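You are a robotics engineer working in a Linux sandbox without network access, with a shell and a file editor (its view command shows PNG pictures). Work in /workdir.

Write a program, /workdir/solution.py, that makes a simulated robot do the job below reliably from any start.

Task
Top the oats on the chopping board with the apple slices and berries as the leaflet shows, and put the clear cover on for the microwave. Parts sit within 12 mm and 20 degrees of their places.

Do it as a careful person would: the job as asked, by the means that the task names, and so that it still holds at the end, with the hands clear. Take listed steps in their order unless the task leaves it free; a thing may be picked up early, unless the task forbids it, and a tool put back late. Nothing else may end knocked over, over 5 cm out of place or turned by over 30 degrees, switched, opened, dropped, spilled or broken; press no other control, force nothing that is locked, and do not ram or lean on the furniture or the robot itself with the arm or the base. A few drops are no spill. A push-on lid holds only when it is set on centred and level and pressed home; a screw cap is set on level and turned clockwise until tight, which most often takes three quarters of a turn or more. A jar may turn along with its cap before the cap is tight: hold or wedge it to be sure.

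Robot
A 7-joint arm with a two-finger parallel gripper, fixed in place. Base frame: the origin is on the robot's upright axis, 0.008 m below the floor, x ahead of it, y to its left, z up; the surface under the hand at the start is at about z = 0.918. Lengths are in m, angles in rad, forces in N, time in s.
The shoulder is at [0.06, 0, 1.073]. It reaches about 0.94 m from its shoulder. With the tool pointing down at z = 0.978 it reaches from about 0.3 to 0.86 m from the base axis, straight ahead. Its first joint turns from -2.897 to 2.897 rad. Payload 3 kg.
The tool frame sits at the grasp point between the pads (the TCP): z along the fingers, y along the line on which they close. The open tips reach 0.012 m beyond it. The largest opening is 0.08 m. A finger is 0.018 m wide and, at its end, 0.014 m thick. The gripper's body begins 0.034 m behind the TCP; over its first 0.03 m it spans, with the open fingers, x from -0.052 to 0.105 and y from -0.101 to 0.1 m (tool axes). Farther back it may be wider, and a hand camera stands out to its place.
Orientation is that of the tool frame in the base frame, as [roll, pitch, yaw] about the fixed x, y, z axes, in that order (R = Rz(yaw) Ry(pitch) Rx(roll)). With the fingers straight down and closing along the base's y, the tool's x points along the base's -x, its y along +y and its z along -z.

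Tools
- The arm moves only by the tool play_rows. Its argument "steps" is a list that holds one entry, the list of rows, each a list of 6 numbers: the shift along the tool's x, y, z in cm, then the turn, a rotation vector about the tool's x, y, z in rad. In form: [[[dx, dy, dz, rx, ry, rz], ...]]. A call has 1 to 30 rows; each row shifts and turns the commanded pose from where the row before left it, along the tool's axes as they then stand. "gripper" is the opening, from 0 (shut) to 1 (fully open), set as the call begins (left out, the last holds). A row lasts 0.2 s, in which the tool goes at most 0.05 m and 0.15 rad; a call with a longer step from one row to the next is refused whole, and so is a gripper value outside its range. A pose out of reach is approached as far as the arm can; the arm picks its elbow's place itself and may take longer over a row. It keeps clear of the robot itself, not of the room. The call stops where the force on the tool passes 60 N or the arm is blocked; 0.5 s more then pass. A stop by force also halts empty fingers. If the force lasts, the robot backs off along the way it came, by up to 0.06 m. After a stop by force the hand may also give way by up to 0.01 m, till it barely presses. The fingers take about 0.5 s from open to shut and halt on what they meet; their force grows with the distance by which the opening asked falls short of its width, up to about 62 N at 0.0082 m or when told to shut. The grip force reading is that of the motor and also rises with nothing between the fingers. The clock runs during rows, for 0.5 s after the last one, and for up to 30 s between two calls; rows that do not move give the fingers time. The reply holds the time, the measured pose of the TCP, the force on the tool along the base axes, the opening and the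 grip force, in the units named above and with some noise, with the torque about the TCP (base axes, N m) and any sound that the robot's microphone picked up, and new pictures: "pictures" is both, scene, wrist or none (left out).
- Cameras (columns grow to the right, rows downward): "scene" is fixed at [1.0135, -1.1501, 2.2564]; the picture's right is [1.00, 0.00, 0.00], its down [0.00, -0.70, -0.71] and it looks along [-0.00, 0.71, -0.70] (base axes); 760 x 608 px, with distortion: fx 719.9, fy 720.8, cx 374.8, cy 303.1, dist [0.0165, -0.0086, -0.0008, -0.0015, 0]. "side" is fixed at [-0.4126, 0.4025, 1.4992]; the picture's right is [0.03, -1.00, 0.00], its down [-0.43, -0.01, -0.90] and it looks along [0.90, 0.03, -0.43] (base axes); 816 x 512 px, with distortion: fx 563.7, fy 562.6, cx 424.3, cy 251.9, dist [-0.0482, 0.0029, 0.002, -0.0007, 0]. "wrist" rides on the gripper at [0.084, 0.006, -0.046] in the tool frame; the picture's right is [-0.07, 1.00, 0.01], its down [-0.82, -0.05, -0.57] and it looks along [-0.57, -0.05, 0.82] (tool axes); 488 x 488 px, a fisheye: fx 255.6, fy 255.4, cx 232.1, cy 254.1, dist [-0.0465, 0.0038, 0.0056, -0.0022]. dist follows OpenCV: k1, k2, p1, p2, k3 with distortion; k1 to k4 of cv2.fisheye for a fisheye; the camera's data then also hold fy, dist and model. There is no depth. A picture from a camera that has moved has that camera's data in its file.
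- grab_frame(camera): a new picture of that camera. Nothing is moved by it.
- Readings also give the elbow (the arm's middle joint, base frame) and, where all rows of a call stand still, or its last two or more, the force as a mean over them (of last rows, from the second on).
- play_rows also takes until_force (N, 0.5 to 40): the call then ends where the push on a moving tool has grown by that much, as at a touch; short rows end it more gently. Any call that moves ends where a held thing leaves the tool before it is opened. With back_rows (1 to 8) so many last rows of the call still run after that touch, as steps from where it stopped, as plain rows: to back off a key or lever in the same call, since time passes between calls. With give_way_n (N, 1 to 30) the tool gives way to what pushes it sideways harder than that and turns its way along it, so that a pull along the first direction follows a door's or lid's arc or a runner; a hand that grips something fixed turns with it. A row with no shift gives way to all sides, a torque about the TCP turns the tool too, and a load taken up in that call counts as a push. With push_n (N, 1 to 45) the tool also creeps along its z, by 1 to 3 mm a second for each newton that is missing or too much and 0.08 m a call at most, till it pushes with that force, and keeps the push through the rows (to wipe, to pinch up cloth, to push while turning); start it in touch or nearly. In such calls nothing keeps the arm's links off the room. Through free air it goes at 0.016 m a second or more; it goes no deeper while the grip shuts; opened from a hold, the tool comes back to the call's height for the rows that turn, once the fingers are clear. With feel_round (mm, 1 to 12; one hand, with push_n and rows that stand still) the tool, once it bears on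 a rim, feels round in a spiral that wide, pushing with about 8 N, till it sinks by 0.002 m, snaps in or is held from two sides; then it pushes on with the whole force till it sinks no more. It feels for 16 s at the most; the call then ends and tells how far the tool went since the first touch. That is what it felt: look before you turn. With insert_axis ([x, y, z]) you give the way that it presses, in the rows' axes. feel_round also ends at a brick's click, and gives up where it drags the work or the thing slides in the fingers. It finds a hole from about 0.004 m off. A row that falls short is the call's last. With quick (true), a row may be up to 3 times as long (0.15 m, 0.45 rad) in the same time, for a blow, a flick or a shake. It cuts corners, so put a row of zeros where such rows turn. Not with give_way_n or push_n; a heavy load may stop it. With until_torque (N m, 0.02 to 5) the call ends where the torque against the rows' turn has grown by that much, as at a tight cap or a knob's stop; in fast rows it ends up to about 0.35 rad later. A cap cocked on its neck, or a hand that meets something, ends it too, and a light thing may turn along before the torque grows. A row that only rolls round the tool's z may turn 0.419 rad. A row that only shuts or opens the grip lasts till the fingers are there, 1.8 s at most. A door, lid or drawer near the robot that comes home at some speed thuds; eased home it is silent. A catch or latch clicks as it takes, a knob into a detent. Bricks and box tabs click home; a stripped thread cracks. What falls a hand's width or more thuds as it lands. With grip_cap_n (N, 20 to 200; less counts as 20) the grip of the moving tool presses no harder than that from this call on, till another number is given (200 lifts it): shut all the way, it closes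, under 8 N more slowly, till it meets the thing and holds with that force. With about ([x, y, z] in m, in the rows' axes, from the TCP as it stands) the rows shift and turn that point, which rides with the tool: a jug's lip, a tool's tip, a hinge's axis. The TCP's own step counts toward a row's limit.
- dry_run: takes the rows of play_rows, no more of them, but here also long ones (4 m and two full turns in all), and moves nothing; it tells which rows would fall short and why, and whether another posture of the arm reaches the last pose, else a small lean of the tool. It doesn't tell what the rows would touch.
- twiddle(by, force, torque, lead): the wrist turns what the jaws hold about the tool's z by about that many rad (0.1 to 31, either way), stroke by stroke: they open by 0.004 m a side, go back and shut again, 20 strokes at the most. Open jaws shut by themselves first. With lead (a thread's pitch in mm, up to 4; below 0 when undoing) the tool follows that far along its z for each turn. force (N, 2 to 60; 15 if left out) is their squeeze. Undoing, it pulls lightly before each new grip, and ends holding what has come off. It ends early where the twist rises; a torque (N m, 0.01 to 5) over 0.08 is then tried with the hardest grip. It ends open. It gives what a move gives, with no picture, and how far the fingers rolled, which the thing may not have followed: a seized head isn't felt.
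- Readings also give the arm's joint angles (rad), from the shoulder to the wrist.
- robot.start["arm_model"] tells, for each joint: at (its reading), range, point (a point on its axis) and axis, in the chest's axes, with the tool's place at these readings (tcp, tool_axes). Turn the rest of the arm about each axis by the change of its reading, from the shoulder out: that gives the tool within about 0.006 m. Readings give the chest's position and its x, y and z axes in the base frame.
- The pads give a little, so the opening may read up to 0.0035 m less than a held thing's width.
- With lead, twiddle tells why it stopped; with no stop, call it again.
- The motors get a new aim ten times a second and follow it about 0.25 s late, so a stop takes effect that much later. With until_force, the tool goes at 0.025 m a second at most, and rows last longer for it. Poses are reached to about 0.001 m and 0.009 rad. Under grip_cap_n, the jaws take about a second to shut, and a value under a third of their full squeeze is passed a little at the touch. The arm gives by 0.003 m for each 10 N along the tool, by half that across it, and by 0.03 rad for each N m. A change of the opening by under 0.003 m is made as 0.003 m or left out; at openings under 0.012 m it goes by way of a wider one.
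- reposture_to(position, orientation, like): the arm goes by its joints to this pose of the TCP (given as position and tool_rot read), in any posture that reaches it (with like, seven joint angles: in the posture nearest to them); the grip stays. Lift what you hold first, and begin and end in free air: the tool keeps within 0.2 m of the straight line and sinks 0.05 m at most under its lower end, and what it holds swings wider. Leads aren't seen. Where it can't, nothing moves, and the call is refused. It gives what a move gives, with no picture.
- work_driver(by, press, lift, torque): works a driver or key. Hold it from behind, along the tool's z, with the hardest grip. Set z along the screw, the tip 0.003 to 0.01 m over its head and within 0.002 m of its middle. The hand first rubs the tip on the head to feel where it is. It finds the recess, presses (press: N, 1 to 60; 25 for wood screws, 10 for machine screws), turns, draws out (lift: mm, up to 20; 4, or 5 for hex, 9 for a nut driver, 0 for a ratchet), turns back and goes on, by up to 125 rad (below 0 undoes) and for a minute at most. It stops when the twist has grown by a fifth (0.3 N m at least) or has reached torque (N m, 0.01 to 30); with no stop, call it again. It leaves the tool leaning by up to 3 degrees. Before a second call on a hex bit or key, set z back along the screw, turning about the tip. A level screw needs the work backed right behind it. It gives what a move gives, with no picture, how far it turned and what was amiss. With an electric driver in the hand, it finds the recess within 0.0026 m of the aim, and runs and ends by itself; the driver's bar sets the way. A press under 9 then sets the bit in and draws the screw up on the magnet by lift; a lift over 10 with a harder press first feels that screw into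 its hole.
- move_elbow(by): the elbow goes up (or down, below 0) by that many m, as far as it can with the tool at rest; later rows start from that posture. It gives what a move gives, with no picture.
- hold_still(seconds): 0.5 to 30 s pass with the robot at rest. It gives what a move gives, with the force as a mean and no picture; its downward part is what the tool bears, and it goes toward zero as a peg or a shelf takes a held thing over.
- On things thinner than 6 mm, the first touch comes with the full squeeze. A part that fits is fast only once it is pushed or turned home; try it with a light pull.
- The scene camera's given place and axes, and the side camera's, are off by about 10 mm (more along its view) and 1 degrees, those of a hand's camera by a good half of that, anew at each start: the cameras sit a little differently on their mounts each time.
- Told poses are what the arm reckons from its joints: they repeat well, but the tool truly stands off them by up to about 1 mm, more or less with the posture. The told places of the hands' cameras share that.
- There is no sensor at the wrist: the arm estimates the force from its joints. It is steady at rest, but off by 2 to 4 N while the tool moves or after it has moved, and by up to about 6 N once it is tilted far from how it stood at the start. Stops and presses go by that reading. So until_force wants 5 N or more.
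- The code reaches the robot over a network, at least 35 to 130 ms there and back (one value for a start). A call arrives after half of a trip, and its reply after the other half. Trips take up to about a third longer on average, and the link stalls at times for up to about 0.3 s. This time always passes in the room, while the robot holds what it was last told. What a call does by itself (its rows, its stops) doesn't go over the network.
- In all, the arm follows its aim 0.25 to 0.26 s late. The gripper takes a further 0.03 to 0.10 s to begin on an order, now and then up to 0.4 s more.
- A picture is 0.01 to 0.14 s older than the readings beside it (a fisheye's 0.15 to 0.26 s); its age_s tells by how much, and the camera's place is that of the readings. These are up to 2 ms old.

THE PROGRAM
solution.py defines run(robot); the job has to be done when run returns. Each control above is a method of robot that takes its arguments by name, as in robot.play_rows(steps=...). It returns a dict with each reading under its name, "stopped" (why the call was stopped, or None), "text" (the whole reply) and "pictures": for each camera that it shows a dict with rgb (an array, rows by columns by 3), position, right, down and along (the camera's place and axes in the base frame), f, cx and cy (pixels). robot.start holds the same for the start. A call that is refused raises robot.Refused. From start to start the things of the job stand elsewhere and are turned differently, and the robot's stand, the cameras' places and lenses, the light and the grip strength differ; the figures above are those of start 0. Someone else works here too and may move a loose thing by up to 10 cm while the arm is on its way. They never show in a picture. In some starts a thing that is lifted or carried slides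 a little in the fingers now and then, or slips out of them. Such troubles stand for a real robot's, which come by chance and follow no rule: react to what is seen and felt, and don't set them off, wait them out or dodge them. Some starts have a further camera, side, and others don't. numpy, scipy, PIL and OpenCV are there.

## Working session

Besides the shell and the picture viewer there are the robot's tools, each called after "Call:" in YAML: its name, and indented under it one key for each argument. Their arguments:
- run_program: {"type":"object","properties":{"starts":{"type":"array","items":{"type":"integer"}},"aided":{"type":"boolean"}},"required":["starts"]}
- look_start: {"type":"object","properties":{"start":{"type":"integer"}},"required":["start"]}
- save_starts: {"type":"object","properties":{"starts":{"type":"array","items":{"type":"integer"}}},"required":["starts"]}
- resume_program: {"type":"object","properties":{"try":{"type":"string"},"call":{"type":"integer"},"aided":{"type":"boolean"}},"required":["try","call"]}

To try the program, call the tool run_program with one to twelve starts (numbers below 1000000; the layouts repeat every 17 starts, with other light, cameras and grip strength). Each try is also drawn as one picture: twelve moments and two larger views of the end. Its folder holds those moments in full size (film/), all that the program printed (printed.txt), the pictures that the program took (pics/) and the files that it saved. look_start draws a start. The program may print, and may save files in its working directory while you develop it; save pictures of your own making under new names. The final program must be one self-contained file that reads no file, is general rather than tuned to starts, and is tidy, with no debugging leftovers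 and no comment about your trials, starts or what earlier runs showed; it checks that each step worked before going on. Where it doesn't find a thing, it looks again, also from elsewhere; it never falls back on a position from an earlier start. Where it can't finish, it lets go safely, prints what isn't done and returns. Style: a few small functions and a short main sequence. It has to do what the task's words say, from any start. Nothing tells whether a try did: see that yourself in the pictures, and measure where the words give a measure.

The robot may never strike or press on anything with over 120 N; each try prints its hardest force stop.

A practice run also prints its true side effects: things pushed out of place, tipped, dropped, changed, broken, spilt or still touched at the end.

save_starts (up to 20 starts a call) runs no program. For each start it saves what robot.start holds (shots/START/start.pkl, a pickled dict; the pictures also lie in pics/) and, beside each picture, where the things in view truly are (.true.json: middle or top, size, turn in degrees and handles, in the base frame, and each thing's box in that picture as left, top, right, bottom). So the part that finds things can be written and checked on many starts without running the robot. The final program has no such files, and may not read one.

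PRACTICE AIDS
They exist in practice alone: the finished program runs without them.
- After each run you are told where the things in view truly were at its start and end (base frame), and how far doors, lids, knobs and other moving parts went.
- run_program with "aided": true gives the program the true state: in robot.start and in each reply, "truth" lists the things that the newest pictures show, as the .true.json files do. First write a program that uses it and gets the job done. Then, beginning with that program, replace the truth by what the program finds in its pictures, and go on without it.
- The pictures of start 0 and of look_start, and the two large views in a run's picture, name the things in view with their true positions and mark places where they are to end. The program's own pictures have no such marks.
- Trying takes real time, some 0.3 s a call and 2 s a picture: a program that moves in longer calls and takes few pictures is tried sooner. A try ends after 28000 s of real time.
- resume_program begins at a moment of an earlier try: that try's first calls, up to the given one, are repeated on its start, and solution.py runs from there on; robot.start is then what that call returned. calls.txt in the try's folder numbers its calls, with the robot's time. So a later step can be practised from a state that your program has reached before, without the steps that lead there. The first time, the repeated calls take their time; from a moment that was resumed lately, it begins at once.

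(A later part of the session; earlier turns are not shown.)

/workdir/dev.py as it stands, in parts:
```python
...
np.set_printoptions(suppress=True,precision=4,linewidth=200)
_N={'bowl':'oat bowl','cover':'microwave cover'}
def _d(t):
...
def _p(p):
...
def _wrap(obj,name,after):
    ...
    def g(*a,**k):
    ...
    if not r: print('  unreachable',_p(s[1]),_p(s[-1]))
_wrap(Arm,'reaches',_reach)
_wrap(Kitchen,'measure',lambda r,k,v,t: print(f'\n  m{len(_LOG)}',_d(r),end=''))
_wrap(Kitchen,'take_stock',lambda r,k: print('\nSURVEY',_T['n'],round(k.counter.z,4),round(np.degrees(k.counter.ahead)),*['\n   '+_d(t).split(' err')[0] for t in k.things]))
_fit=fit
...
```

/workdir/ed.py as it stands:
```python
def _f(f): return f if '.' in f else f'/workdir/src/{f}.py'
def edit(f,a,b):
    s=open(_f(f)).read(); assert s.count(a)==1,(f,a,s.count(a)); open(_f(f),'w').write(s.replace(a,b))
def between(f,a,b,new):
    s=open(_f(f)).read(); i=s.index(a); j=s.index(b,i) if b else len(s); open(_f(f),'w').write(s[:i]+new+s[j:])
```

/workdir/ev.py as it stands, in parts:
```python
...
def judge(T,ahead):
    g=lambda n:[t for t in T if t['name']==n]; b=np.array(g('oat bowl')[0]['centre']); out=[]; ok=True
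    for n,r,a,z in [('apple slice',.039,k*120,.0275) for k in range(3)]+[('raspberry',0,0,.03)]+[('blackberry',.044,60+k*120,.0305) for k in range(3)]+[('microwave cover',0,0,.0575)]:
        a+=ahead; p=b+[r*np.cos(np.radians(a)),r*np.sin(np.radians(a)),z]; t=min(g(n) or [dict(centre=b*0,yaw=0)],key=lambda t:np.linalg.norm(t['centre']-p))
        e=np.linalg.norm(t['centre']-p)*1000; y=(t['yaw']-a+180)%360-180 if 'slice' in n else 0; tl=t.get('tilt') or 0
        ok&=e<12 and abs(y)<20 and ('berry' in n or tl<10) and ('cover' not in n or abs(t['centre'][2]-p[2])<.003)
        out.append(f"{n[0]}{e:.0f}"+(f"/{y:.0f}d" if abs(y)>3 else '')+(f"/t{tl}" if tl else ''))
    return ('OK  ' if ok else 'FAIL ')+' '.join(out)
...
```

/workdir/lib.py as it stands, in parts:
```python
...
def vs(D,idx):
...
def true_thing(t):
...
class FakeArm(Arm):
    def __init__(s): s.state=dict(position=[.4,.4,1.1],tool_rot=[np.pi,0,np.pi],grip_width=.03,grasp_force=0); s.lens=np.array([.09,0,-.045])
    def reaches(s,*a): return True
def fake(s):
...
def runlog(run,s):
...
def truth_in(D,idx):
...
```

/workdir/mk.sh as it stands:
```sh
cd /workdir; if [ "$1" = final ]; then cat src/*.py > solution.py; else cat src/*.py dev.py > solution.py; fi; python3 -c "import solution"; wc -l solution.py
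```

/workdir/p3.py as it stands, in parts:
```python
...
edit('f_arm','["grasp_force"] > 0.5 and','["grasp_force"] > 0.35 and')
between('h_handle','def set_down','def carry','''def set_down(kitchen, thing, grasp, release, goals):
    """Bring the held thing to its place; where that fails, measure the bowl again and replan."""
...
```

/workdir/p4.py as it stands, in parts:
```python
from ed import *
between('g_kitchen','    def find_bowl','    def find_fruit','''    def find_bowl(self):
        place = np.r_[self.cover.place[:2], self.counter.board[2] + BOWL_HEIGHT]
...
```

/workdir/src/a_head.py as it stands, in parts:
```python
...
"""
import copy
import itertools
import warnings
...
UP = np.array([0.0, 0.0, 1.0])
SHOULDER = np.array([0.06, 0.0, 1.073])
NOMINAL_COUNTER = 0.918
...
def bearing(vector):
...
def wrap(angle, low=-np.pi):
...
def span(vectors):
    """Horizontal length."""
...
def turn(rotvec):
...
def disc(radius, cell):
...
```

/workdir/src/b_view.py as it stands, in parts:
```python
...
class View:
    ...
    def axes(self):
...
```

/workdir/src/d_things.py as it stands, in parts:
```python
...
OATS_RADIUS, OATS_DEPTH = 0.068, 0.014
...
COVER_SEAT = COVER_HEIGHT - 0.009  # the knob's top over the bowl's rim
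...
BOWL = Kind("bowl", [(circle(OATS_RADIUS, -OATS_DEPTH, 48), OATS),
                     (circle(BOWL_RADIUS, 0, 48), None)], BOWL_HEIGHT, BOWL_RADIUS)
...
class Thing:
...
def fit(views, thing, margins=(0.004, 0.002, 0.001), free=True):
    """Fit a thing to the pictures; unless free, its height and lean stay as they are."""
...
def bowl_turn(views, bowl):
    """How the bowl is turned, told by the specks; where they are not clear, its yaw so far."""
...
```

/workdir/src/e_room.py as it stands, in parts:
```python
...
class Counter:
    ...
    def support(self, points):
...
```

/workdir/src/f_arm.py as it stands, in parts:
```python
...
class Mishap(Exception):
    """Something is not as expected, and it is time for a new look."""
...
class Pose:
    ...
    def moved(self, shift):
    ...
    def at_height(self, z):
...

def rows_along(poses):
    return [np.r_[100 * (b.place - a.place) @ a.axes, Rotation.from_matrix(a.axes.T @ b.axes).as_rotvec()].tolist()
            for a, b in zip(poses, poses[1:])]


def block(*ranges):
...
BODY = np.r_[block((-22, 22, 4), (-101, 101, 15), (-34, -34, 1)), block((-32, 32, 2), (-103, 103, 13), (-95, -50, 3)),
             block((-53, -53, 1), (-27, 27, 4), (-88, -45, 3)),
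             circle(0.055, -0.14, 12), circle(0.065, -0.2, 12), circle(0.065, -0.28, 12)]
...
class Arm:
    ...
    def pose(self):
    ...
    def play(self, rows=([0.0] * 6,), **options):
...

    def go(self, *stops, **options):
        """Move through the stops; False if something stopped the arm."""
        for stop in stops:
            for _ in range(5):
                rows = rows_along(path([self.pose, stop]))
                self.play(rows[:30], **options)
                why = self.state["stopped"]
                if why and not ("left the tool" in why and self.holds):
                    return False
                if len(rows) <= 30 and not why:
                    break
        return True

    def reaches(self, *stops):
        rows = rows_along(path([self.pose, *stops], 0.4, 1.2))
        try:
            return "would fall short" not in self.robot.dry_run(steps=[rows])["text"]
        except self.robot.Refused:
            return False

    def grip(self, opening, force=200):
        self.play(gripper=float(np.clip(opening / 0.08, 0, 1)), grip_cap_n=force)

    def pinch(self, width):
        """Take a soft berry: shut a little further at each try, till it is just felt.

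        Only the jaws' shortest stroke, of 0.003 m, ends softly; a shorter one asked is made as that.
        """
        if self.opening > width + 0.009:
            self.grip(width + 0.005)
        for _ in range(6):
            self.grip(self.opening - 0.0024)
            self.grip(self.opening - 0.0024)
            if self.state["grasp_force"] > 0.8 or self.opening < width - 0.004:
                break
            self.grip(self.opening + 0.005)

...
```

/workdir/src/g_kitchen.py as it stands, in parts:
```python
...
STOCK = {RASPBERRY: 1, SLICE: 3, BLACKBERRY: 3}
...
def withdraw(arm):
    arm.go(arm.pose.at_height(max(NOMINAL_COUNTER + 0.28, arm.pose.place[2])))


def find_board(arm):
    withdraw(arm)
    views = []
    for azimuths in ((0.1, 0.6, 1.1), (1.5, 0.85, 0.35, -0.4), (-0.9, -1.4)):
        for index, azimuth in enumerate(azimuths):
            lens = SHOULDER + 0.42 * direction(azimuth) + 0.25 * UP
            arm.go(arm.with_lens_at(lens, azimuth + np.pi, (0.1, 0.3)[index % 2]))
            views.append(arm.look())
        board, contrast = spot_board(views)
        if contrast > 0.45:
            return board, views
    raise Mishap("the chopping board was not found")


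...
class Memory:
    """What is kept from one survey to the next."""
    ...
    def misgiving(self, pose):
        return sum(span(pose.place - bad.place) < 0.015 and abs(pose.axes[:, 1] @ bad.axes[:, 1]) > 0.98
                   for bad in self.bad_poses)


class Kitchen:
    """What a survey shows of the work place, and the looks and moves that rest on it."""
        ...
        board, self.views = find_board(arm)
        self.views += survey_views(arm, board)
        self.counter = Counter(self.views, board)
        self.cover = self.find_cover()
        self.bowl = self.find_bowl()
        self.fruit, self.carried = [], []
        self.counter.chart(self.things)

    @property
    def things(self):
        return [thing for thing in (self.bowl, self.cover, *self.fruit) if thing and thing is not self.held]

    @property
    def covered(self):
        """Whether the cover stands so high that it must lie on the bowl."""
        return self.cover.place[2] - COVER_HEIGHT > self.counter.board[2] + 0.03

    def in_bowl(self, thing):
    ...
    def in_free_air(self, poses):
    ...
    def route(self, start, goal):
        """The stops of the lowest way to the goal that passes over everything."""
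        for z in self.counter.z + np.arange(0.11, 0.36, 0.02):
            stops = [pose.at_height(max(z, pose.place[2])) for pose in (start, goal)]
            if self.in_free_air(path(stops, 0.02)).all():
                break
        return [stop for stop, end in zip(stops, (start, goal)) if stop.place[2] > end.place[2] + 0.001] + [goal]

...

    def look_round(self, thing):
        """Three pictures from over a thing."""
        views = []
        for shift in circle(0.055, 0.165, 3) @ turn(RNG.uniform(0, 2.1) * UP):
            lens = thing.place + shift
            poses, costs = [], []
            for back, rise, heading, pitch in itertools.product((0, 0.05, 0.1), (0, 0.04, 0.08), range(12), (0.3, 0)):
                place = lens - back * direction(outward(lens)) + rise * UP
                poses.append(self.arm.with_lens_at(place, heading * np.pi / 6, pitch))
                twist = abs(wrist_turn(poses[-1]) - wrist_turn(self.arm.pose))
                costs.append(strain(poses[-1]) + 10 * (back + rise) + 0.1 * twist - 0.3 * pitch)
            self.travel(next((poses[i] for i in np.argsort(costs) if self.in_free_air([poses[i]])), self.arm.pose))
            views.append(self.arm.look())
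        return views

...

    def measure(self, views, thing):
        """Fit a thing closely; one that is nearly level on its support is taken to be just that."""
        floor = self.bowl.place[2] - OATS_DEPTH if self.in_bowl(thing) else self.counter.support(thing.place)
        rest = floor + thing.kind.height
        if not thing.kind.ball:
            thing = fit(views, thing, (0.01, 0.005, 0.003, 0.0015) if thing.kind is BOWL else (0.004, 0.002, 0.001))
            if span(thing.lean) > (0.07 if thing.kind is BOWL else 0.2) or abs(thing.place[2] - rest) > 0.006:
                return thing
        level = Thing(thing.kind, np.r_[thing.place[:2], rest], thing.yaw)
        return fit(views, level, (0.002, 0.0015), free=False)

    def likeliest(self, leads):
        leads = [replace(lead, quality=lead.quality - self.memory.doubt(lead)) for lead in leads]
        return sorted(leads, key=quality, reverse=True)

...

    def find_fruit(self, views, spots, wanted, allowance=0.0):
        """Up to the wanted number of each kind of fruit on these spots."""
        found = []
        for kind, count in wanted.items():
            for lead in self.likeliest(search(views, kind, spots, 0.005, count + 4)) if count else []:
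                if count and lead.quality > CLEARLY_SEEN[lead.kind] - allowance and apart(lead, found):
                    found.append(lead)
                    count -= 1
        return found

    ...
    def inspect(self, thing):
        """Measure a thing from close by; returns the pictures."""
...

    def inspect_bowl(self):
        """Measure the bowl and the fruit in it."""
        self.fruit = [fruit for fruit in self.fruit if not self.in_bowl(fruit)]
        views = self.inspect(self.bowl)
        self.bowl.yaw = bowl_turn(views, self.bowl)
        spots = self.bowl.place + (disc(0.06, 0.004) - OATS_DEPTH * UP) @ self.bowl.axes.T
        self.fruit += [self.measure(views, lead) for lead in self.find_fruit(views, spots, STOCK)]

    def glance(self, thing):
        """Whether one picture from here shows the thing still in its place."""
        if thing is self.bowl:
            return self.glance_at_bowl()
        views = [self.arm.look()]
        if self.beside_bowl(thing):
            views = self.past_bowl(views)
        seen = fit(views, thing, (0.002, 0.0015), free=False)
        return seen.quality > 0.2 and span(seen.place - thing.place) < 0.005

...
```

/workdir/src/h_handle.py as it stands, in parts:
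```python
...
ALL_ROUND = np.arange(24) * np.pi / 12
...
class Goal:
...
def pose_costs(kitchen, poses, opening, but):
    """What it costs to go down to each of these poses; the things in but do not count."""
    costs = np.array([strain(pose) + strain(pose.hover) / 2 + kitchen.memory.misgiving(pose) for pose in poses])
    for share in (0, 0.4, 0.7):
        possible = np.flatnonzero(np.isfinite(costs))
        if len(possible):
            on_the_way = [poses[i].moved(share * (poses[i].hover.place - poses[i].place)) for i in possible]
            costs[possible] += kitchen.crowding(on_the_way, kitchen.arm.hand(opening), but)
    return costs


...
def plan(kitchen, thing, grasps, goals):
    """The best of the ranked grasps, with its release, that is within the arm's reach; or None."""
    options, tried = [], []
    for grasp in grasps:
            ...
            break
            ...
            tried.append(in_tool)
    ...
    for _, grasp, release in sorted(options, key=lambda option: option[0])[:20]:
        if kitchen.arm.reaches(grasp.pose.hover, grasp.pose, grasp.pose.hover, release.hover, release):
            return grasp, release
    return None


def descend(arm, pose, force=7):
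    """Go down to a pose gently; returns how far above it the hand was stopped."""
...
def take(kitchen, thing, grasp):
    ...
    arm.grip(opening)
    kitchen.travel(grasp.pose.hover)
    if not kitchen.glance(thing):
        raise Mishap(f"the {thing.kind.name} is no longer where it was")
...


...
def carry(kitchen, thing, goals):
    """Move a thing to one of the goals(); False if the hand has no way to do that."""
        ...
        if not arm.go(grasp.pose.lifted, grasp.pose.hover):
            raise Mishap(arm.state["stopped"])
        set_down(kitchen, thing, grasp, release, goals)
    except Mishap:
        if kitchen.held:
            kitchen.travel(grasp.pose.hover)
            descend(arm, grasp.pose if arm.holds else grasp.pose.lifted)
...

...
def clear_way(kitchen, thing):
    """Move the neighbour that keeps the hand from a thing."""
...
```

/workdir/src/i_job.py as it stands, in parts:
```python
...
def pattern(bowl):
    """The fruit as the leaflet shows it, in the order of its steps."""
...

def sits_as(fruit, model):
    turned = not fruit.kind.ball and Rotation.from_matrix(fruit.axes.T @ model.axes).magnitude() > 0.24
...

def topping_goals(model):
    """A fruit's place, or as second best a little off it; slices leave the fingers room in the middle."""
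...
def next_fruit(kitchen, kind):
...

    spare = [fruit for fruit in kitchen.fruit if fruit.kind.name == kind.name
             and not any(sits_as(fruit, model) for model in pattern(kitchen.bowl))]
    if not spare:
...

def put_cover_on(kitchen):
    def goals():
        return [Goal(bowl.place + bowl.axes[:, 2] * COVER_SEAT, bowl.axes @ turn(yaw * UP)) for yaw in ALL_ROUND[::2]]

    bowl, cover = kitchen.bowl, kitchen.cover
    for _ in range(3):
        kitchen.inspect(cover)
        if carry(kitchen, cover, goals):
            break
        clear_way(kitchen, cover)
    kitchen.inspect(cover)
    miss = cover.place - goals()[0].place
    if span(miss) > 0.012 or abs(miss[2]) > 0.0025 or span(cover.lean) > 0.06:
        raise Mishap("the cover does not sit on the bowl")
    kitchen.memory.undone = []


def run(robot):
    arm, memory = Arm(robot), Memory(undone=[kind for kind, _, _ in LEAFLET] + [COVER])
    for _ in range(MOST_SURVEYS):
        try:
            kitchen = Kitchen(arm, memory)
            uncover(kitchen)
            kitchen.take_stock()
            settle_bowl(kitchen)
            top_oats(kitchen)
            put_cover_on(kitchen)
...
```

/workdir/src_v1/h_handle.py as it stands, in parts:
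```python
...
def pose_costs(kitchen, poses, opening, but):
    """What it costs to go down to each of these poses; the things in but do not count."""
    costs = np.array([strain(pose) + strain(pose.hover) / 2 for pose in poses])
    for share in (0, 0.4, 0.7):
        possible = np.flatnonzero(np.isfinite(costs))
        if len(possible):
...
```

```bash
cd /workdir && cat > p5.py <<'E'
from ed import *
between('f_arm','    @property\n    def lifted','def rows_along','''    def near(self, other, distance, angle):
        twist = Rotation.from_matrix(self.axes.T @ other.axes).magnitude()
        return np.linalg.norm(self.place - other.place) < distance and twist < angle

    @property
    def heading(self):
        return np.arctan2(self.axes[1, 0] + self.axes[0, 1], self.axes[0, 0] - self.axes[1, 1])

    @property
    def lifted(self):
        return self.moved(0.02 * UP)

    @property
    def hover(self):
        return self.lifted.moved(-0.065 * self.axes[:, 2])

    @property
    def eased(self):
        """For a tool that leans far, an upright pose close by, in which the wrist turns freely."""
        if span(self.axes[:, 2]) < 0.35:
            return self
        out = (self.place - SHOULDER) * [1, 1, 0]
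        return Pose(self.place - out * max(0, 1 - 0.72 / span(out)), tool_axes(self.heading))


def tool_axes(heading, pitch=0.0, roll=0.0):
    """Fingers down with the camera toward heading; pitch raises the camera's side."""
    return Rotation.from_euler("ZYX", [heading, -pitch, np.pi + roll]).as_matrix()


def wrist_turn(pose):
    """The tool's heading, counted from the way to the shoulder within the last joint's range."""
    return wrap(pose.heading - bearing(SHOULDER - pose.place), -0.75 * np.pi)


def strain(pose):
    """0 for an easy pose, growing toward the ends of the arm's reach and its wrist's bend and turn."""
    flange = pose.place - FLANGE * pose.axes[:, 2] - SHOULDER
    x, y, along = flange @ pose.axes
    across = np.hypot(x, y) - WRIST_OFFSET
    reach = np.hypot(along, across)
    cosine = (reach ** 2 + FOREARM ** 2 - UPPER_ARM ** 2) / (2 * reach * FOREARM)
    bend = np.arccos(min(cosine, 1)) - np.arctan2(across, along)
    twist = abs(wrist_turn(pose) - np.pi / 4)
    excess = np.maximum([(reach - 0.67) / 0.046, (bend + 0.1) / 0.37, (twist - 2.4) / 0.35], 0)
    return np.inf if excess.max() > 1 else 0.3 * (excess ** 2).sum()


def path(stops, step=0.045, turn_step=0.13):
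    """Poses along straight lines through the stops; the wrist turns the way its joint allows."""
    def numbers(pose):
        heading = wrist_turn(pose) + bearing(pose.place - SHOULDER) + np.pi
        lean = Rotation.from_matrix(pose.axes @ tool_axes(heading).T).as_rotvec()
        return np.r_[pose.place, lean, heading]

    poses = stops[:1]
    for start, end in itertools.pairwise(map(numbers, stops)):
        shift, tilt, twist = map(np.linalg.norm, np.split(end - start, [3, 6]))
        count = int(max(shift / step, (tilt + twist) / turn_step)) + 1
        between = np.linspace(start, end, count + 1)[1:]
        poses += [Pose(x[:3], turn(x[3:6]) @ tool_axes(x[6])) for x in between]
    return poses


''')
edit('a_head','''NOMINAL_COUNTER''','''UPPER_ARM, FOREARM, WRIST_OFFSET, FLANGE = 0.327, 0.393, 0.088, 0.207
NOMINAL_COUNTER''')
edit('f_arm','''             block((-53, -53, 1), (-27, 27, 4), (-88, -45, 3)),''','''             block((-53, -53, 1), (-27, 27, 5), (-88, -54, 5)), block((-53, -32, 4), (-27, 27, 5), (-45, -45, 1)),''')
between('f_arm','    def go(self','    def reaches','''    def go(self, *stops, **options):
        """Move through the stops; False if the arm was stopped or fell far short of one."""
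        for stop in stops:
            for _ in range(0 if self.pose.near(stop, 0.001, 0.01) else 5):
                rows = rows_along(path([self.pose, stop]))
                self.play(rows[:30], **options)
                why = self.state["stopped"]
                if why and not ("left the tool" in why and self.holds):
                    return False
                if len(rows) <= 30 and not why:
                    break
            if not self.pose.near(stop, 0.03, 0.15):
                return False
        return True

    def unwind(self):
        """In free air, take the arm out of a twisted posture."""
        if max(abs(self.state["joint angles"][joint]) for joint in (2, 4)) > 1.2:
            like = [bearing(self.pose.place - SHOULDER), *self.robot.start["joint angles"][1:6], 0.0]
            with contextlib.suppress(self.robot.Refused):
                self.state = self.robot.reposture_to(
                    position=self.state["position"], orientation=self.state["tool_rot"], like=like)

''')
edit('a_head','import copy\n','import contextlib\nimport copy\n')
edit('f_arm','''        if self.opening > width + 0.009:
            self.grip(width + 0.005)
        for _ in range(6):''','''        if self.opening > width + 0.0095:
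            self.grip(width + 0.006)
        for _ in range(7):''')
edit('f_arm','["grasp_force"] > 0.8','["grasp_force"] > 0.7')
edit('g_kitchen','''(0.1, 0.3)[index % 2]))
''','''(0.1, 0.3)[index % 2]))
            arm.unwind()
''')
between('g_kitchen','            stops = [pose.at_height','    def look_round','''            over_start, over_goal = (pose.at_height(max(z, pose.place[2])) for pose in (start, goal))
            stops = [over_start, over_start.eased, over_goal.eased, over_goal]
            if self.in_free_air(path(stops, 0.02)).all():
                break
        return [*stops, goal]

    def travel(self, goal):
        if not self.arm.go(*self.route(self.arm.pose, goal)):
            self.memory.bad_poses.append(goal)
            raise Mishap(self.arm.state["stopped"] or "the arm fell short")

''')
edit('h_handle','''    costs = np.array([strain(pose) + strain(pose.hover) / 2 + kitchen.memory.misgiving(pose) for pose in poses])
''','''    costs = np.array([strain(pose) + strain(pose.hover) / 2 for pose in poses])
    costs += [kitchen.memory.misgiving(pose) for pose in poses]
''')
edit('g_kitchen','''        return sum(span(pose.place - bad.place) < 0.015 and abs(pose.axes[:, 1] @ bad.axes[:, 1]) > 0.98
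                   for bad in self.bad_poses)''','''        return sum(span(pose.place - bad.place) < 0.05 and pose.axes[:, 0] @ bad.axes[:, 0] > 0.95
                   for bad in self.bad_poses)''')
edit('h_handle','''        if kitchen.arm.reaches(grasp.pose.hover, grasp.pose, grasp.pose.hover, release.hover, release):
''','''        down, on = ([pose.hover.eased, pose.hover, pose] for pose in (grasp.pose, release))
        if kitchen.arm.reaches(*down, *down[1::-1], *on):
''')
edit('h_handle','''            kitchen.travel(grasp.pose.hover)
            descend(arm, grasp.pose if''','''            arm.go(*kitchen.route(arm.pose, grasp.pose.hover))
            descend(arm, grasp.pose if''')
edit('h_handle','''            raise Mishap(arm.state["stopped"])
''','''            raise Mishap(f"the {thing.kind.name} was not lifted")
''')
between('i_job','def put_cover_on','def run','''def put_cover_on(kitchen):
    """The cover is let go just over its seat, since pressing it on would jolt the bowl."""
    def goals():
        place = bowl.place + (COVER_SEAT + 0.003) * bowl.axes[:, 2]
        return [Goal(place, bowl.axes @ turn(yaw * UP)) for yaw in ALL_ROUND[::2]]

    bowl, cover = kitchen.bowl, kitchen.cover
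    for _ in range(3):
        kitchen.inspect(cover)
        if carry(kitchen, cover, goals):
            break
        clear_way(kitchen, cover)


def check_dish(kitchen):
    bowl, cover = kitchen.bowl, kitchen.cover
    views = kitchen.inspect(cover)
    miss = cover.place - bowl.place - COVER_SEAT * bowl.axes[:, 2]
    if span(miss) > 0.0055 or abs(miss[2]) > 0.003 or span(cover.lean - bowl.lean) > 0.08:
        raise Mishap("the cover does not sit on the bowl")
    if not all(in_place(fruit, bowl) for fruit in kitchen.fruit_in_bowl(views)):
        raise Mishap("some fruit has shifted under the cover")
    kitchen.memory.undone = []


''')
edit('i_job','''            put_cover_on(kitchen)
''','''            put_cover_on(kitchen)
            check_dish(kitchen)
''')
edit('i_job','''def topping_goals''','''def in_place(fruit, bowl):
    return any(sits_as(fruit, model) for model in pattern(bowl))


def topping_goals''')
edit('i_job','''    spare = [fruit for fruit in kitchen.fruit if fruit.kind.name == kind.name
             and not any(sits_as(fruit, model) for model in pattern(kitchen.bowl))]''','''    spare = [fruit for fruit in kitchen.fruit
             if fruit.kind.name == kind.name and not in_place(fruit, kitchen.bowl)]''')
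between('g_kitchen','    def inspect_bowl','    def glance(','''    def fruit_in_bowl(self, views):
        spots = self.bowl.place + (disc(0.06, 0.004) - OATS_DEPTH * UP) @ self.bowl.axes.T
        return [self.measure(views, lead) for lead in self.find_fruit(views, spots, STOCK)]

    def inspect_bowl(self):
        """Measure the bowl and the fruit in it."""
        self.fruit = [fruit for fruit in self.fruit if not self.in_bowl(fruit)]
        views = self.inspect(self.bowl)
        self.bowl.yaw = bowl_turn(views, self.bowl)
        self.fruit += self.fruit_in_bowl(views)

''')
edit('dev.py',"_wrap(Arm,'reaches',_reach)","""_wrap(Arm,'reaches',_reach)
_wrap(Arm,'go',lambda r,a,*s,**k: r or a.state['stopped'] or print('\\n  SHORT',traceback.extract_stack()[-3].name,_p(a.pose),'for',_p(s[-1]),a.state['joint angles']))""")
E
python3 p5.py && sh mk.sh && cat > t18.py <<'E'
from lib import *
from multiprocessing import Pool
def one(a):
    run,s,i=a; D=runlog(run,s); i=i or len(D['L'])-3; V=vs(D,range(i,i+3))
    k=Kitchen.__new__(Kitchen); k.memory=Memory([]); k.bowl=true_thing([t for t in truth_in(D,[i-1]) if t['name']=='oat bowl'][0])[0]
    spots = k.bowl.place + (disc(0.06, 0.004) - OATS_DEPTH * UP)
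    F=k.find_fruit(V,spots,STOCK,.3); o=[]
    for f in F:
        q=f.quality; f=k.measure(V,f); m=min([m for m in pattern(k.bowl) if m.kind.name==f.kind.name],key=lambda m:span(m.place-f.place))
        o.append(f"{f.kind.name[0]}{'' if f.kind is m.kind else 'SKIN'} q{q:.2f} {np.linalg.norm(f.place-m.place)*1000:.0f}mm"+('' if f.kind.ball else f"/{np.degrees(wrap(f.yaw-m.yaw)):.0f}"))
    return f'{a} '+' | '.join(o)
with Pool(2) as p:
    for r in p.imap(one,[('021',113,0),('021',116,0),('021',118,0),('020',116,162),('020',116,0)]): print(r)
E
export OMP_NUM_THREADS=1 OPENBLAS_NUM_THREADS=1; python3 t18.py
```

```text
1393 solution.py
('021', 113, 0) a q0.67 2mm/-1 | a q0.57 3mm/0 | a q0.53 4mm/-3 | b q0.60 1mm | b q0.33 2mm | b q0.33 1mm
('021', 116, 0) a q0.57 5mm/-0 | a q0.57 4mm/1 | a q0.53 3mm/1 | b q0.63 1mm | b q0.60 1mm | b q0.47 1mm
('021', 118, 0) a q0.71 5mm/-7 | a q0.58 9mm/-9 | a q0.54 19mm/-30 | b q0.64 5mm | b q0.58 4mm | b q0.50 29mm
('020', 116, 162) a q0.64 7mm/3 | a q0.60 2mm/5 | a q0.49 8mm/7 | b q0.68 6mm | b q0.65 3mm | b q0.55 2mm
('020', 116, 0) a q0.66 3mm/-4 | a q0.58 5mm/-2 | a q0.52 4mm/-0 | b q0.76 3mm | b q0.63 5mm | b q0.56 1mm
```

```bash
cd /workdir && cat > p6.py <<'E'
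from ed import *
between('i_job','def sits_as','def topping_goals','''def sits_as(fruit, model, share=0.65):
    """Whether the fruit lies like the model, within this share of what the task allows."""
    off = np.linalg.norm(fruit.place - model.place) / 0.012
    turned = Rotation.from_matrix(fruit.axes.T @ model.axes).magnitude() / np.radians(20)
    return fruit.kind is model.kind and off < share and (fruit.kind.ball or turned < share)


def in_place(fruit, bowl, **tolerance):
    return any(sits_as(fruit, model, **tolerance) for model in pattern(bowl))


''')
edit('i_job','in_place(fruit, bowl) for fruit in kitchen.fruit_in_bowl(views))','in_place(fruit, bowl, share=0.9) for fruit in kitchen.fruit_in_bowl(views, 0.15))')
edit('g_kitchen','def fruit_in_bowl(self, views):','def fruit_in_bowl(self, views, allowance=0.0):')
edit('g_kitchen','self.find_fruit(views, spots, STOCK)]','self.find_fruit(views, spots, STOCK, allowance)]')
edit('g_kitchen','def find_fruit(self, views, spots, wanted, allowance=0.0):','def find_fruit(self, views, spots, wanted, allowance):')
edit('ev.py',"y=(t['yaw']-a+180)%360-180 if 'slice' in n else 0; tl=t.get('tilt') or 0","tl=t.get('tilt') or 0; y=(t['yaw']-a+180+180*(tl>170))%360-180 if 'slice' in n else 0")
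edit('ev.py',"or tl<10)","or tl<10 or tl>170)")
E
python3 p6.py && sh mk.sh
```

```text
1395 solution.py
```

Call:
run_program:
  starts: [102,104,105,106,109,110]
  aided: true

```text
start 102: the program ran to its end; ended at 594 s after 375 calls; force stops 0; side effects: none; picture: runs/026_start102/film.png
truly, at the start (base frame, m): oat bowl middle [0.487, 0.49, 0.967], turned -59.0 degrees; apple slice middle [0.482, 0.647, 0.941], turned 151.0 degrees; blackberry middle [0.537, 0.284, 0.944], turned 176.0 degrees; apple slice middle [0.37, 0.444, 0.941], turned -168.0 degrees; blackberry middle [0.581, 0.562, 0.944], turned -32.0 degrees; apple slice middle [0.532, 0.359, 0.941], turned -96.0 degrees; blackberry middle [0.473, 0.277, 0.929], turned 78.0 degrees; raspberry middle [0.6, 0.413, 0.944], turned -128.0 degrees; microwave cover middle [0.228, 0.563, 0.966], turned 60.0 degrees
truly, at the end (base frame, m): oat bowl middle [0.456, 0.481, 0.967], turned -59.0 degrees; apple slice middle [0.419, 0.5, 0.994], turned 151.0 degrees; blackberry middle [0.454, 0.525, 0.997], turned -167.0 degrees; apple slice middle [0.456, 0.438, 0.994], turned -89.0 degrees; blackberry middle [0.493, 0.458, 0.997], turned -92.0 degrees; apple slice middle [0.49, 0.502, 0.994], turned 31.0 degrees; blackberry middle [0.418, 0.457, 0.997], turned 33.0 degrees; raspberry middle [0.455, 0.476, 0.997], turned -165.0 degrees; microwave cover middle [0.455, 0.48, 1.024], turned 32.0 degrees; chopping board middle [0.415, 0.545, 0.926], turned -40.0 degrees; apple middle [0.12, 0.707, 0.951], turned -65.0 degrees; leaflet middle [0.469, 0.837, 1.049], turned -40.0 degrees
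truly, parts that move: kitchen scale tare button slides from 0 (shut) to 2 (open) mm: -0 at the start, -0 to -0 on the way, -0 at the end
The oats are topped and covered.

start 104: the program ran to its end; ended at 892 s after 545 calls; force stops 0; side effects: none; picture: runs/026_start104/film.png
truly, at the start (base frame, m): oat bowl middle [0.612, 0.434, 0.966], turned -36.0 degrees; apple slice middle [0.806, 0.36, 0.94], turned 42.0 degrees; blackberry middle [0.615, 0.213, 0.93], turned 140.0 degrees; apple slice middle [0.452, 0.366, 0.927], turned 105.0 degrees; blackberry middle [0.769, 0.418, 0.944], turned -177.0 degrees; apple slice middle [0.523, 0.341, 0.94], turned -23.0 degrees; blackberry middle [0.772, 0.264, 0.944], turned -1.0 degrees; raspberry middle [0.678, 0.232, 0.943], turned -109.0 degrees; microwave cover middle [0.446, 0.545, 0.965], turned 151.0 degrees
truly, at the end (base frame, m): oat bowl middle [0.612, 0.434, 0.966], turned -36.0 degrees; apple slice middle [0.571, 0.439, 0.993], turned 174.0 degrees; blackberry middle [0.593, 0.475, 0.996], turned -166.0 degrees; apple slice middle [0.628, 0.397, 0.993], turned -67.0 degrees; blackberry middle [0.656, 0.429, 0.997], turned 147.0 degrees; apple slice middle [0.636, 0.468, 0.993], turned 53.0 degrees; blackberry middle [0.587, 0.399, 0.997], turned -7.0 degrees; raspberry middle [0.611, 0.431, 0.996], turned -77.0 degrees; microwave cover middle [0.612, 0.434, 1.024], turned 144.0 degrees; chopping board middle [0.593, 0.431, 0.926], turned -42.0 degrees; apple middle [0.299, 0.58, 0.952], turned -111.0 degrees; leaflet middle [0.642, 0.725, 1.059], turned -45.0 degrees
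truly, parts that move: kitchen scale tare button slides from 0 (shut) to 2 (open) mm: -0 at the start, -0 to -0 on the way, -0 at the end
Looking again: the apple slice was not lifted. / Looking again: stopped in row 4: the held thing left the tool; the commanded pose is now the measured one. / Looking again: the cover was not lifted. / The oats are topped and covered.

start 105: the program ran to its end; ended at 715 s after 449 calls; force stops 0; side effects: none; picture: runs/026_start105/film.png
truly, at the start (base frame, m): oat bowl middle [0.489, 0.322, 0.947], turned -50.0 degrees; apple slice middle [0.76, 0.314, 0.921], turned -87.0 degrees; blackberry middle [0.557, 0.391, 0.924], turned 112.0 degrees; apple slice middle [0.55, 0.569, 0.921], turned -13.0 degrees; blackberry middle [0.692, 0.326, 0.924], turned -16.0 degrees; apple slice middle [0.663, 0.462, 0.921], turned 162.0 degrees; blackberry middle [0.714, 0.364, 0.924], turned 122.0 degrees; raspberry middle [0.668, 0.35, 0.924], turned 89.0 degrees; microwave cover middle [0.41, 0.546, 0.946], turned -166.0 degrees; apple middle [0.295, 0.655, 0.933], turned -175.0 degrees
truly, at the end (base frame, m): oat bowl middle [0.464, 0.387, 0.947], turned -55.0 degrees; apple slice middle [0.468, 0.346, 0.974], turned -85.0 degrees; blackberry middle [0.503, 0.369, 0.977], turned 87.0 degrees; apple slice middle [0.498, 0.41, 0.974], turned 36.0 degrees; blackberry middle [0.46, 0.43, 0.977], turned 5.0 degrees; apple slice middle [0.427, 0.403, 0.974], turned 156.0 degrees; blackberry middle [0.427, 0.361, 0.977], turned 98.0 degrees; raspberry middle [0.461, 0.388, 0.977], turned 101.0 degrees; microwave cover middle [0.465, 0.387, 1.004], turned 172.0 degrees; chopping board middle [0.537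, 0.435, 0.907], turned -50.0 degrees; apple middle [0.295, 0.655, 0.933], turned -175.0 degrees; leaflet middle [0.648, 0.716, 1.036], turned -51.0 degrees
truly, parts that move: kitchen scale tare button slides from 0 (shut) to 2 (open) mm: -0 at the start, -0 to -0 on the way, -0 at the end
Looking again: the cover does not sit on the bowl. / The oats are topped and covered.

start 106: the program ran to its end; ended at 586 s after 395 calls; force stops 0; side effects: none; picture: runs/026_start106/film.png
truly, at the start (base frame, m): oat bowl middle [0.51, 0.396, 0.967], turned -34.0 degrees; apple slice middle [0.535, 0.188, 0.942], turned 4.0 degrees; blackberry middle [0.614, 0.214, 0.945], turned -84.0 degrees; apple slice middle [0.387, 0.383, 0.942], turned -72.0 degrees; blackberry middle [0.409, 0.284, 0.931], turned -121.0 degrees; apple slice middle [0.673, 0.309, 0.942], turned 59.0 degrees; blackberry middle [0.544, 0.212, 0.945], turned 16.0 degrees; raspberry middle [0.679, 0.22, 0.944], turned 78.0 degrees; microwave cover middle [0.375, 0.53, 0.967], turned -155.0 degrees; chopping board middle [0.505, 0.404, 0.927], turned -52.0 degrees
truly, at the end (base frame, m): oat bowl middle [0.511, 0.396, 0.967], turned -34.0 degrees; apple slice middle [0.533, 0.43, 0.995], turned 56.0 degrees; blackberry middle [0.487, 0.36, 0.998], turned -87.0 degrees; apple slice middle [0.529, 0.359, 0.995], turned -63.0 degrees; blackberry middle [0.553, 0.393, 0.997], turned 175.0 degrees; apple slice middle [0.47, 0.399, 0.995], turned 176.0 degrees; blackberry middle [0.491, 0.435, 0.998], turned 57.0 degrees; raspberry middle [0.507, 0.396, 0.997], turned 171.0 degrees; microwave cover middle [0.514, 0.395, 1.025], turned -154.0 degrees; chopping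 board middle [0.505, 0.404, 0.927], turned -52.0 degrees; leaflet middle [0.618, 0.664, 1.059], turned -53.0 degrees; apple middle [0.243, 0.622, 0.953], turned -142.0 degrees
truly, parts that move: kitchen scale tare button slides from 0 (shut) to 2 (open) mm: -0 at the start, -0 to -0 on the way, -0 at the end
The oats are topped and covered.

start 109: the program ran to its end; ended at 615 s after 413 calls; force stops 0; side effects: none; picture: runs/026_start109/film.png
truly, at the start (base frame, m): oat bowl middle [0.548, 0.356, 0.954], turned -33.0 degrees; apple slice middle [0.688, 0.332, 0.928], turned -17.0 degrees; blackberry middle [0.697, 0.148, 0.917], turned -123.0 degrees; apple slice middle [0.821, 0.303, 0.915], turned -33.0 degrees; blackberry middle [0.799, 0.248, 0.917], turned -121.0 degrees; apple slice middle [0.658, 0.411, 0.928], turned 126.0 degrees; blackberry middle [0.611, 0.232, 0.931], turned 142.0 degrees; raspberry middle [0.622, 0.269, 0.93], turned 117.0 degrees; microwave cover middle [0.431, 0.503, 0.953], turned -20.0 degrees; apple middle [0.277, 0.552, 0.939], turned -161.0 degrees
truly, at the end (base frame, m): oat bowl middle [0.498, 0.361, 0.954], turned -33.0 degrees; apple slice middle [0.521, 0.395, 0.981], turned 57.0 degrees; blackberry middle [0.475, 0.325, 0.984], turned -157.0 degrees; apple slice middle [0.518, 0.325, 0.981], turned 117.0 degrees; blackberry middle [0.543, 0.359, 0.984], turned -123.0 degrees; apple slice middle [0.458, 0.363, 0.981], turned 177.0 degrees; blackberry middle [0.478, 0.401, 0.984], turned 169.0 degrees; raspberry middle [0.495, 0.362, 0.983], turned 167.0 degrees; microwave cover middle [0.498, 0.361, 1.011], turned -23.0 degrees; apple middle [0.277, 0.552, 0.939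], turned -161.0 degrees; chopping board middle [0.546, 0.382, 0.913], turned -46.0 degrees; leaflet middle [0.616, 0.683, 1.031], turned -41.0 degrees
truly, parts that move: kitchen scale tare button slides from 0 (shut) to 2 (open) mm: -0 at the start, -0 to -0 on the way, -0 at the end
The oats are topped and covered.

start 110: the program ran to its end; ended at 555 s after 361 calls; force stops 0; side effects: none; picture: runs/026_start110/film.png
truly, at the start (base frame, m): oat bowl middle [0.45, 0.432, 0.959], turned -45.0 degrees; apple slice middle [0.433, 0.28, 0.928], turned -136.0 degrees; blackberry middle [0.659, 0.378, 0.937], turned -74.0 degrees; apple slice middle [0.582, 0.222, 0.934], turned -35.0 degrees; blackberry middle [0.581, 0.357, 0.937], turned 72.0 degrees; apple slice middle [0.589, 0.469, 0.934], turned 155.0 degrees; blackberry middle [0.386, 0.347, 0.937], turned 109.0 degrees; raspberry middle [0.644, 0.315, 0.936], turned -123.0 degrees; microwave cover middle [0.311, 0.542, 0.959], turned -137.0 degrees; chopping board middle [0.45, 0.443, 0.918], turned -40.0 degrees
truly, at the end (base frame, m): oat bowl middle [0.45, 0.432, 0.959], turned -45.0 degrees; apple slice middle [0.41, 0.444, 0.987], turned 165.0 degrees; blackberry middle [0.439, 0.474, 0.99], turned -43.0 degrees; apple slice middle [0.48, 0.462, 0.987], turned 44.0 degrees; blackberry middle [0.419, 0.401, 0.99], turned -2.0 degrees; apple slice middle [0.462, 0.392, 0.987], turned -75.0 degrees; blackberry middle [0.493, 0.421, 0.99], turned -146.0 degrees; raspberry middle [0.451, 0.428, 0.989], turned -101.0 degrees; microwave cover middle [0.451, 0.433, 1.017], turned -152.0 degrees; chopping board middle [0.45, 0.443, 0.918], turned -40.0 degrees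; leaflet middle [0.509, 0.735, 1.049], turned -40.0 degrees; apple middle [0.167, 0.613, 0.944], turned -150.0 degrees
The oats are topped and covered.
```

```bash
cd /workdir && python3 ev.py 026; for s in 102 104 105 106 109 110; do echo == $s; python3 lg.py 026 $s | grep -E "SLID|Look|STOP|SHORT|False|Error|None"; done
```

```text
start102 OK  a1 a3 a4 r5 b1 b1/t129 b2 m1 | pinch 20.1@1.5 21.3@1.3 22.2@1.1 21.6@1.1 | Oaaaarbbbc stops 0 unreach 0
start104 OK  a3 a2 a1 r3 b1/t51 b1 b1 m0 | pinch 19.8@1.4 22.4@1.2 21.8@1.5 | aaaaaarbbbcc stops 3 unreach 0
start105 OK  a2 a2 a2 r3 b1 b1 b1 m1 | pinch 20.1@1.5 20.9@2.3 20.5@2.2 | Oaaarbbbccc stops 1 unreach 0
start106 OK  a2 a2 a2 r4 b1 b1 b2/t129 m3 | pinch 19.9@1.8 22.2@1.1 20.7@1.7 21.1@1.0 | aaaaarbbbc stops 0 unreach 0
start109 OK  a2 a1 a3/t180 r3 b1 b1 b1 m1 | pinch 21.6@1.0 21.1@1.3 20.9@1.5 | Oaaaarbbbc stops 1 unreach 0
start110 OK  a3 a3 a3 r4 b1 b1 b1 m1 | pinch 20.3@1.8 21.7@1.2 | aaaarbbbc stops 0 unreach 0
== 102
== 104
 SHORT survey_views [0.693 0.408 1.113] h-101 p5 r2 w46 for [0.810 0.343 1.116] h-132 p6 w23 [0.525, 1.016, 0.304, 0.38, -0.346, 1.805, -0.757]
PLAN 108 t 194.3 apple slice [0.805 0.358 0.950] h-138 p-17 w17 wd0.018 sl0.013 c0.35 -> [0.573 0.438 1.004] h-6 p-17 w134 dn g0.0>17.6@16.3 STOP 118 row 2: the held thing left the tool [0.791, 0.345, 1.033] [0.5, 0.4, 0.4] 0.0 27.8
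 down [-0. 0.1 -1.3] [0.3, 0.6, 1.6] g25.0>25.0@0.0Looking again: the apple slice was not lifted.
 SHORT survey_views [0.687 0.411 1.114] h-107 p5 r1 w40 for [0.772 0.368 1.116] h-132 p6 w21 [0.527, 0.983, 0.276, 0.435, -0.297, 1.794, -0.642]
PLAN 208 t 367.4 apple slice [0.456 0.367 0.934] h-133 w4 wd0.041 sl0.013 c1.51 -> [0.679 0.292 0.949] h-102 w52 dn g0.0>40.0@17.5 STOP 220 row 4: the held thing left the tool [0.586, 0.324, 1.032] [0.9, 0.1, 1.4] 0.020 0.2
 dn g48.0>47.7@0.1Looking again: row 4: the held thing left the tool 
 SHORT survey_views [0.689 0.411 1.113] h-104 p5 r1 w43 for [0.791 0.359 1.116] h-132 p6 w22 [0.496, 0.991, 0.403, 0.44, -0.415, 1.796, -0.682]
PLAN 458 t 759.7 cover [0.446 0.544 0.994] h-75 w50 wd0.028 sl0.02 c0.00 -> [0.611 0.433 1.055] h-81 w61 dn g0.0>25.0@17.3 STOP 467 row 2: the held thing left the tool [0.446, 0.545, 1.079] [0.6, 0.2, 1.7] 0.015 0.0
 dn g35.0>35.5@0.1Looking again: the cover was not lifted.
 SHORT survey_views [0.701 0.393 1.114 ] h-107 p5 r1 w41 for [0.801 0.338 1.116] h-133 p6 w23 [0.4, 1.007, 0.644, 0.457, -0.611, 1.805, -0.613]
== 105
PLAN 249 t 416.8 blackberry [0.714 0.364 0.929] h-120 w31 wd0.022 sl0.013 c0.01 -> [0.427 0.360 0.983] h-145 w-9 dn g28.0>28.1@0.0 g25.7>25.1@0.1 g22.7>22.0@0.1 g27.0>27.0@0.0 g24.6>23.9@0.0 g21.5>21.3@0.6 g26.3>26.2@0.1 g23.8>23.2@0.1 STOP 264 row 1: the held thing left the tool [0.714, 0.365, 0.929] [-1.4, -0.1, 3.1] 0.020 2.2
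 m95 cover [0.466 0.389 1.037] y0 l6 q0.93 err[-0. -4.3 0.5] tilt0Looking again: the cover does not sit on the bowl.
== 106
== 109
PLAN 341 t 520.2 blackberry [0.798 0.248 0.921] h180 p-9 w-19 wd0.022 sl0.013 c0.09 -> [0.541 0.358 0.989] h177 p-9 w-40 dn g28.0>28.1@0.1 g25.7>25.0@0.1 g22.6>22.1@0.7 g27.1>27.1@0.0 g24.7>24.2@0.0 g21.8>21.6@0.3 g26.6>26.4@0.1 g24.0>23.5@0.1 STOP 357 row 1: the held thing left the tool [0.798, 0.248, 0.922] [-1.7, -1.5, -0.1] 0.020 1.5
== 110
```

```bash
cd /workdir
cat > p7.py <<'E'
from ed import *
edit('i_job',' or span(cover.lean - bowl.lean) > 0.08','')
between('g_kitchen','    def measure','    def likeliest','''    def measure(self, views, thing):
        """Fit a thing closely; one that is nearly level on its support is taken to be just that."""
        kind, oats = thing.kind, self.bowl.place[2] - OATS_DEPTH
        z = (oats if self.in_bowl(thing) else self.counter.support(thing.place)) + kind.height
        if not kind.ball:
            thing = fit(views, thing, (0.01, 0.005, 0.003, 0.0015) if kind is BOWL else (0.004, 0.002, 0.001))
            if span(thing.lean) > (0.07 if kind is BOWL else 0.2):
                return thing
            if abs(thing.place[2] - z) > 0.006:
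                z = thing.place[2]
        return fit(views, Thing(kind, np.r_[thing.place[:2], z], thing.yaw), (0.002, 0.0015), free=False)

''')
edit('h_handle','''    except Mishap:
        if kitchen.held:
''','''    except Mishap:
        if kitchen.held and (arm.holds or thing.kind.ball):  # a berry may be held unfelt
''')
edit('dev.py',"r or a.state['stopped'] or print(","r or a.state['stopped'] or traceback.extract_stack()[-3].name=='survey_views' or print(")
E
python3 p7.py && sh mk.sh && rm -rf src_v2 && cp -r src src_v2
cat > odd.sh <<'E'
cd /workdir; python3 ev.py $1; for d in runs/$1_start*; do s=${d##*start}; python3 lg.py $1 $s | grep -E "SLID|Look|STOP|SHORT|False|Error|None" | sed -E "s/ g[0-9.]+>[0-9.]+@0\.[0-2]//g; s/^/$s: /"; done
E
```

```text
1396 solution.py
```

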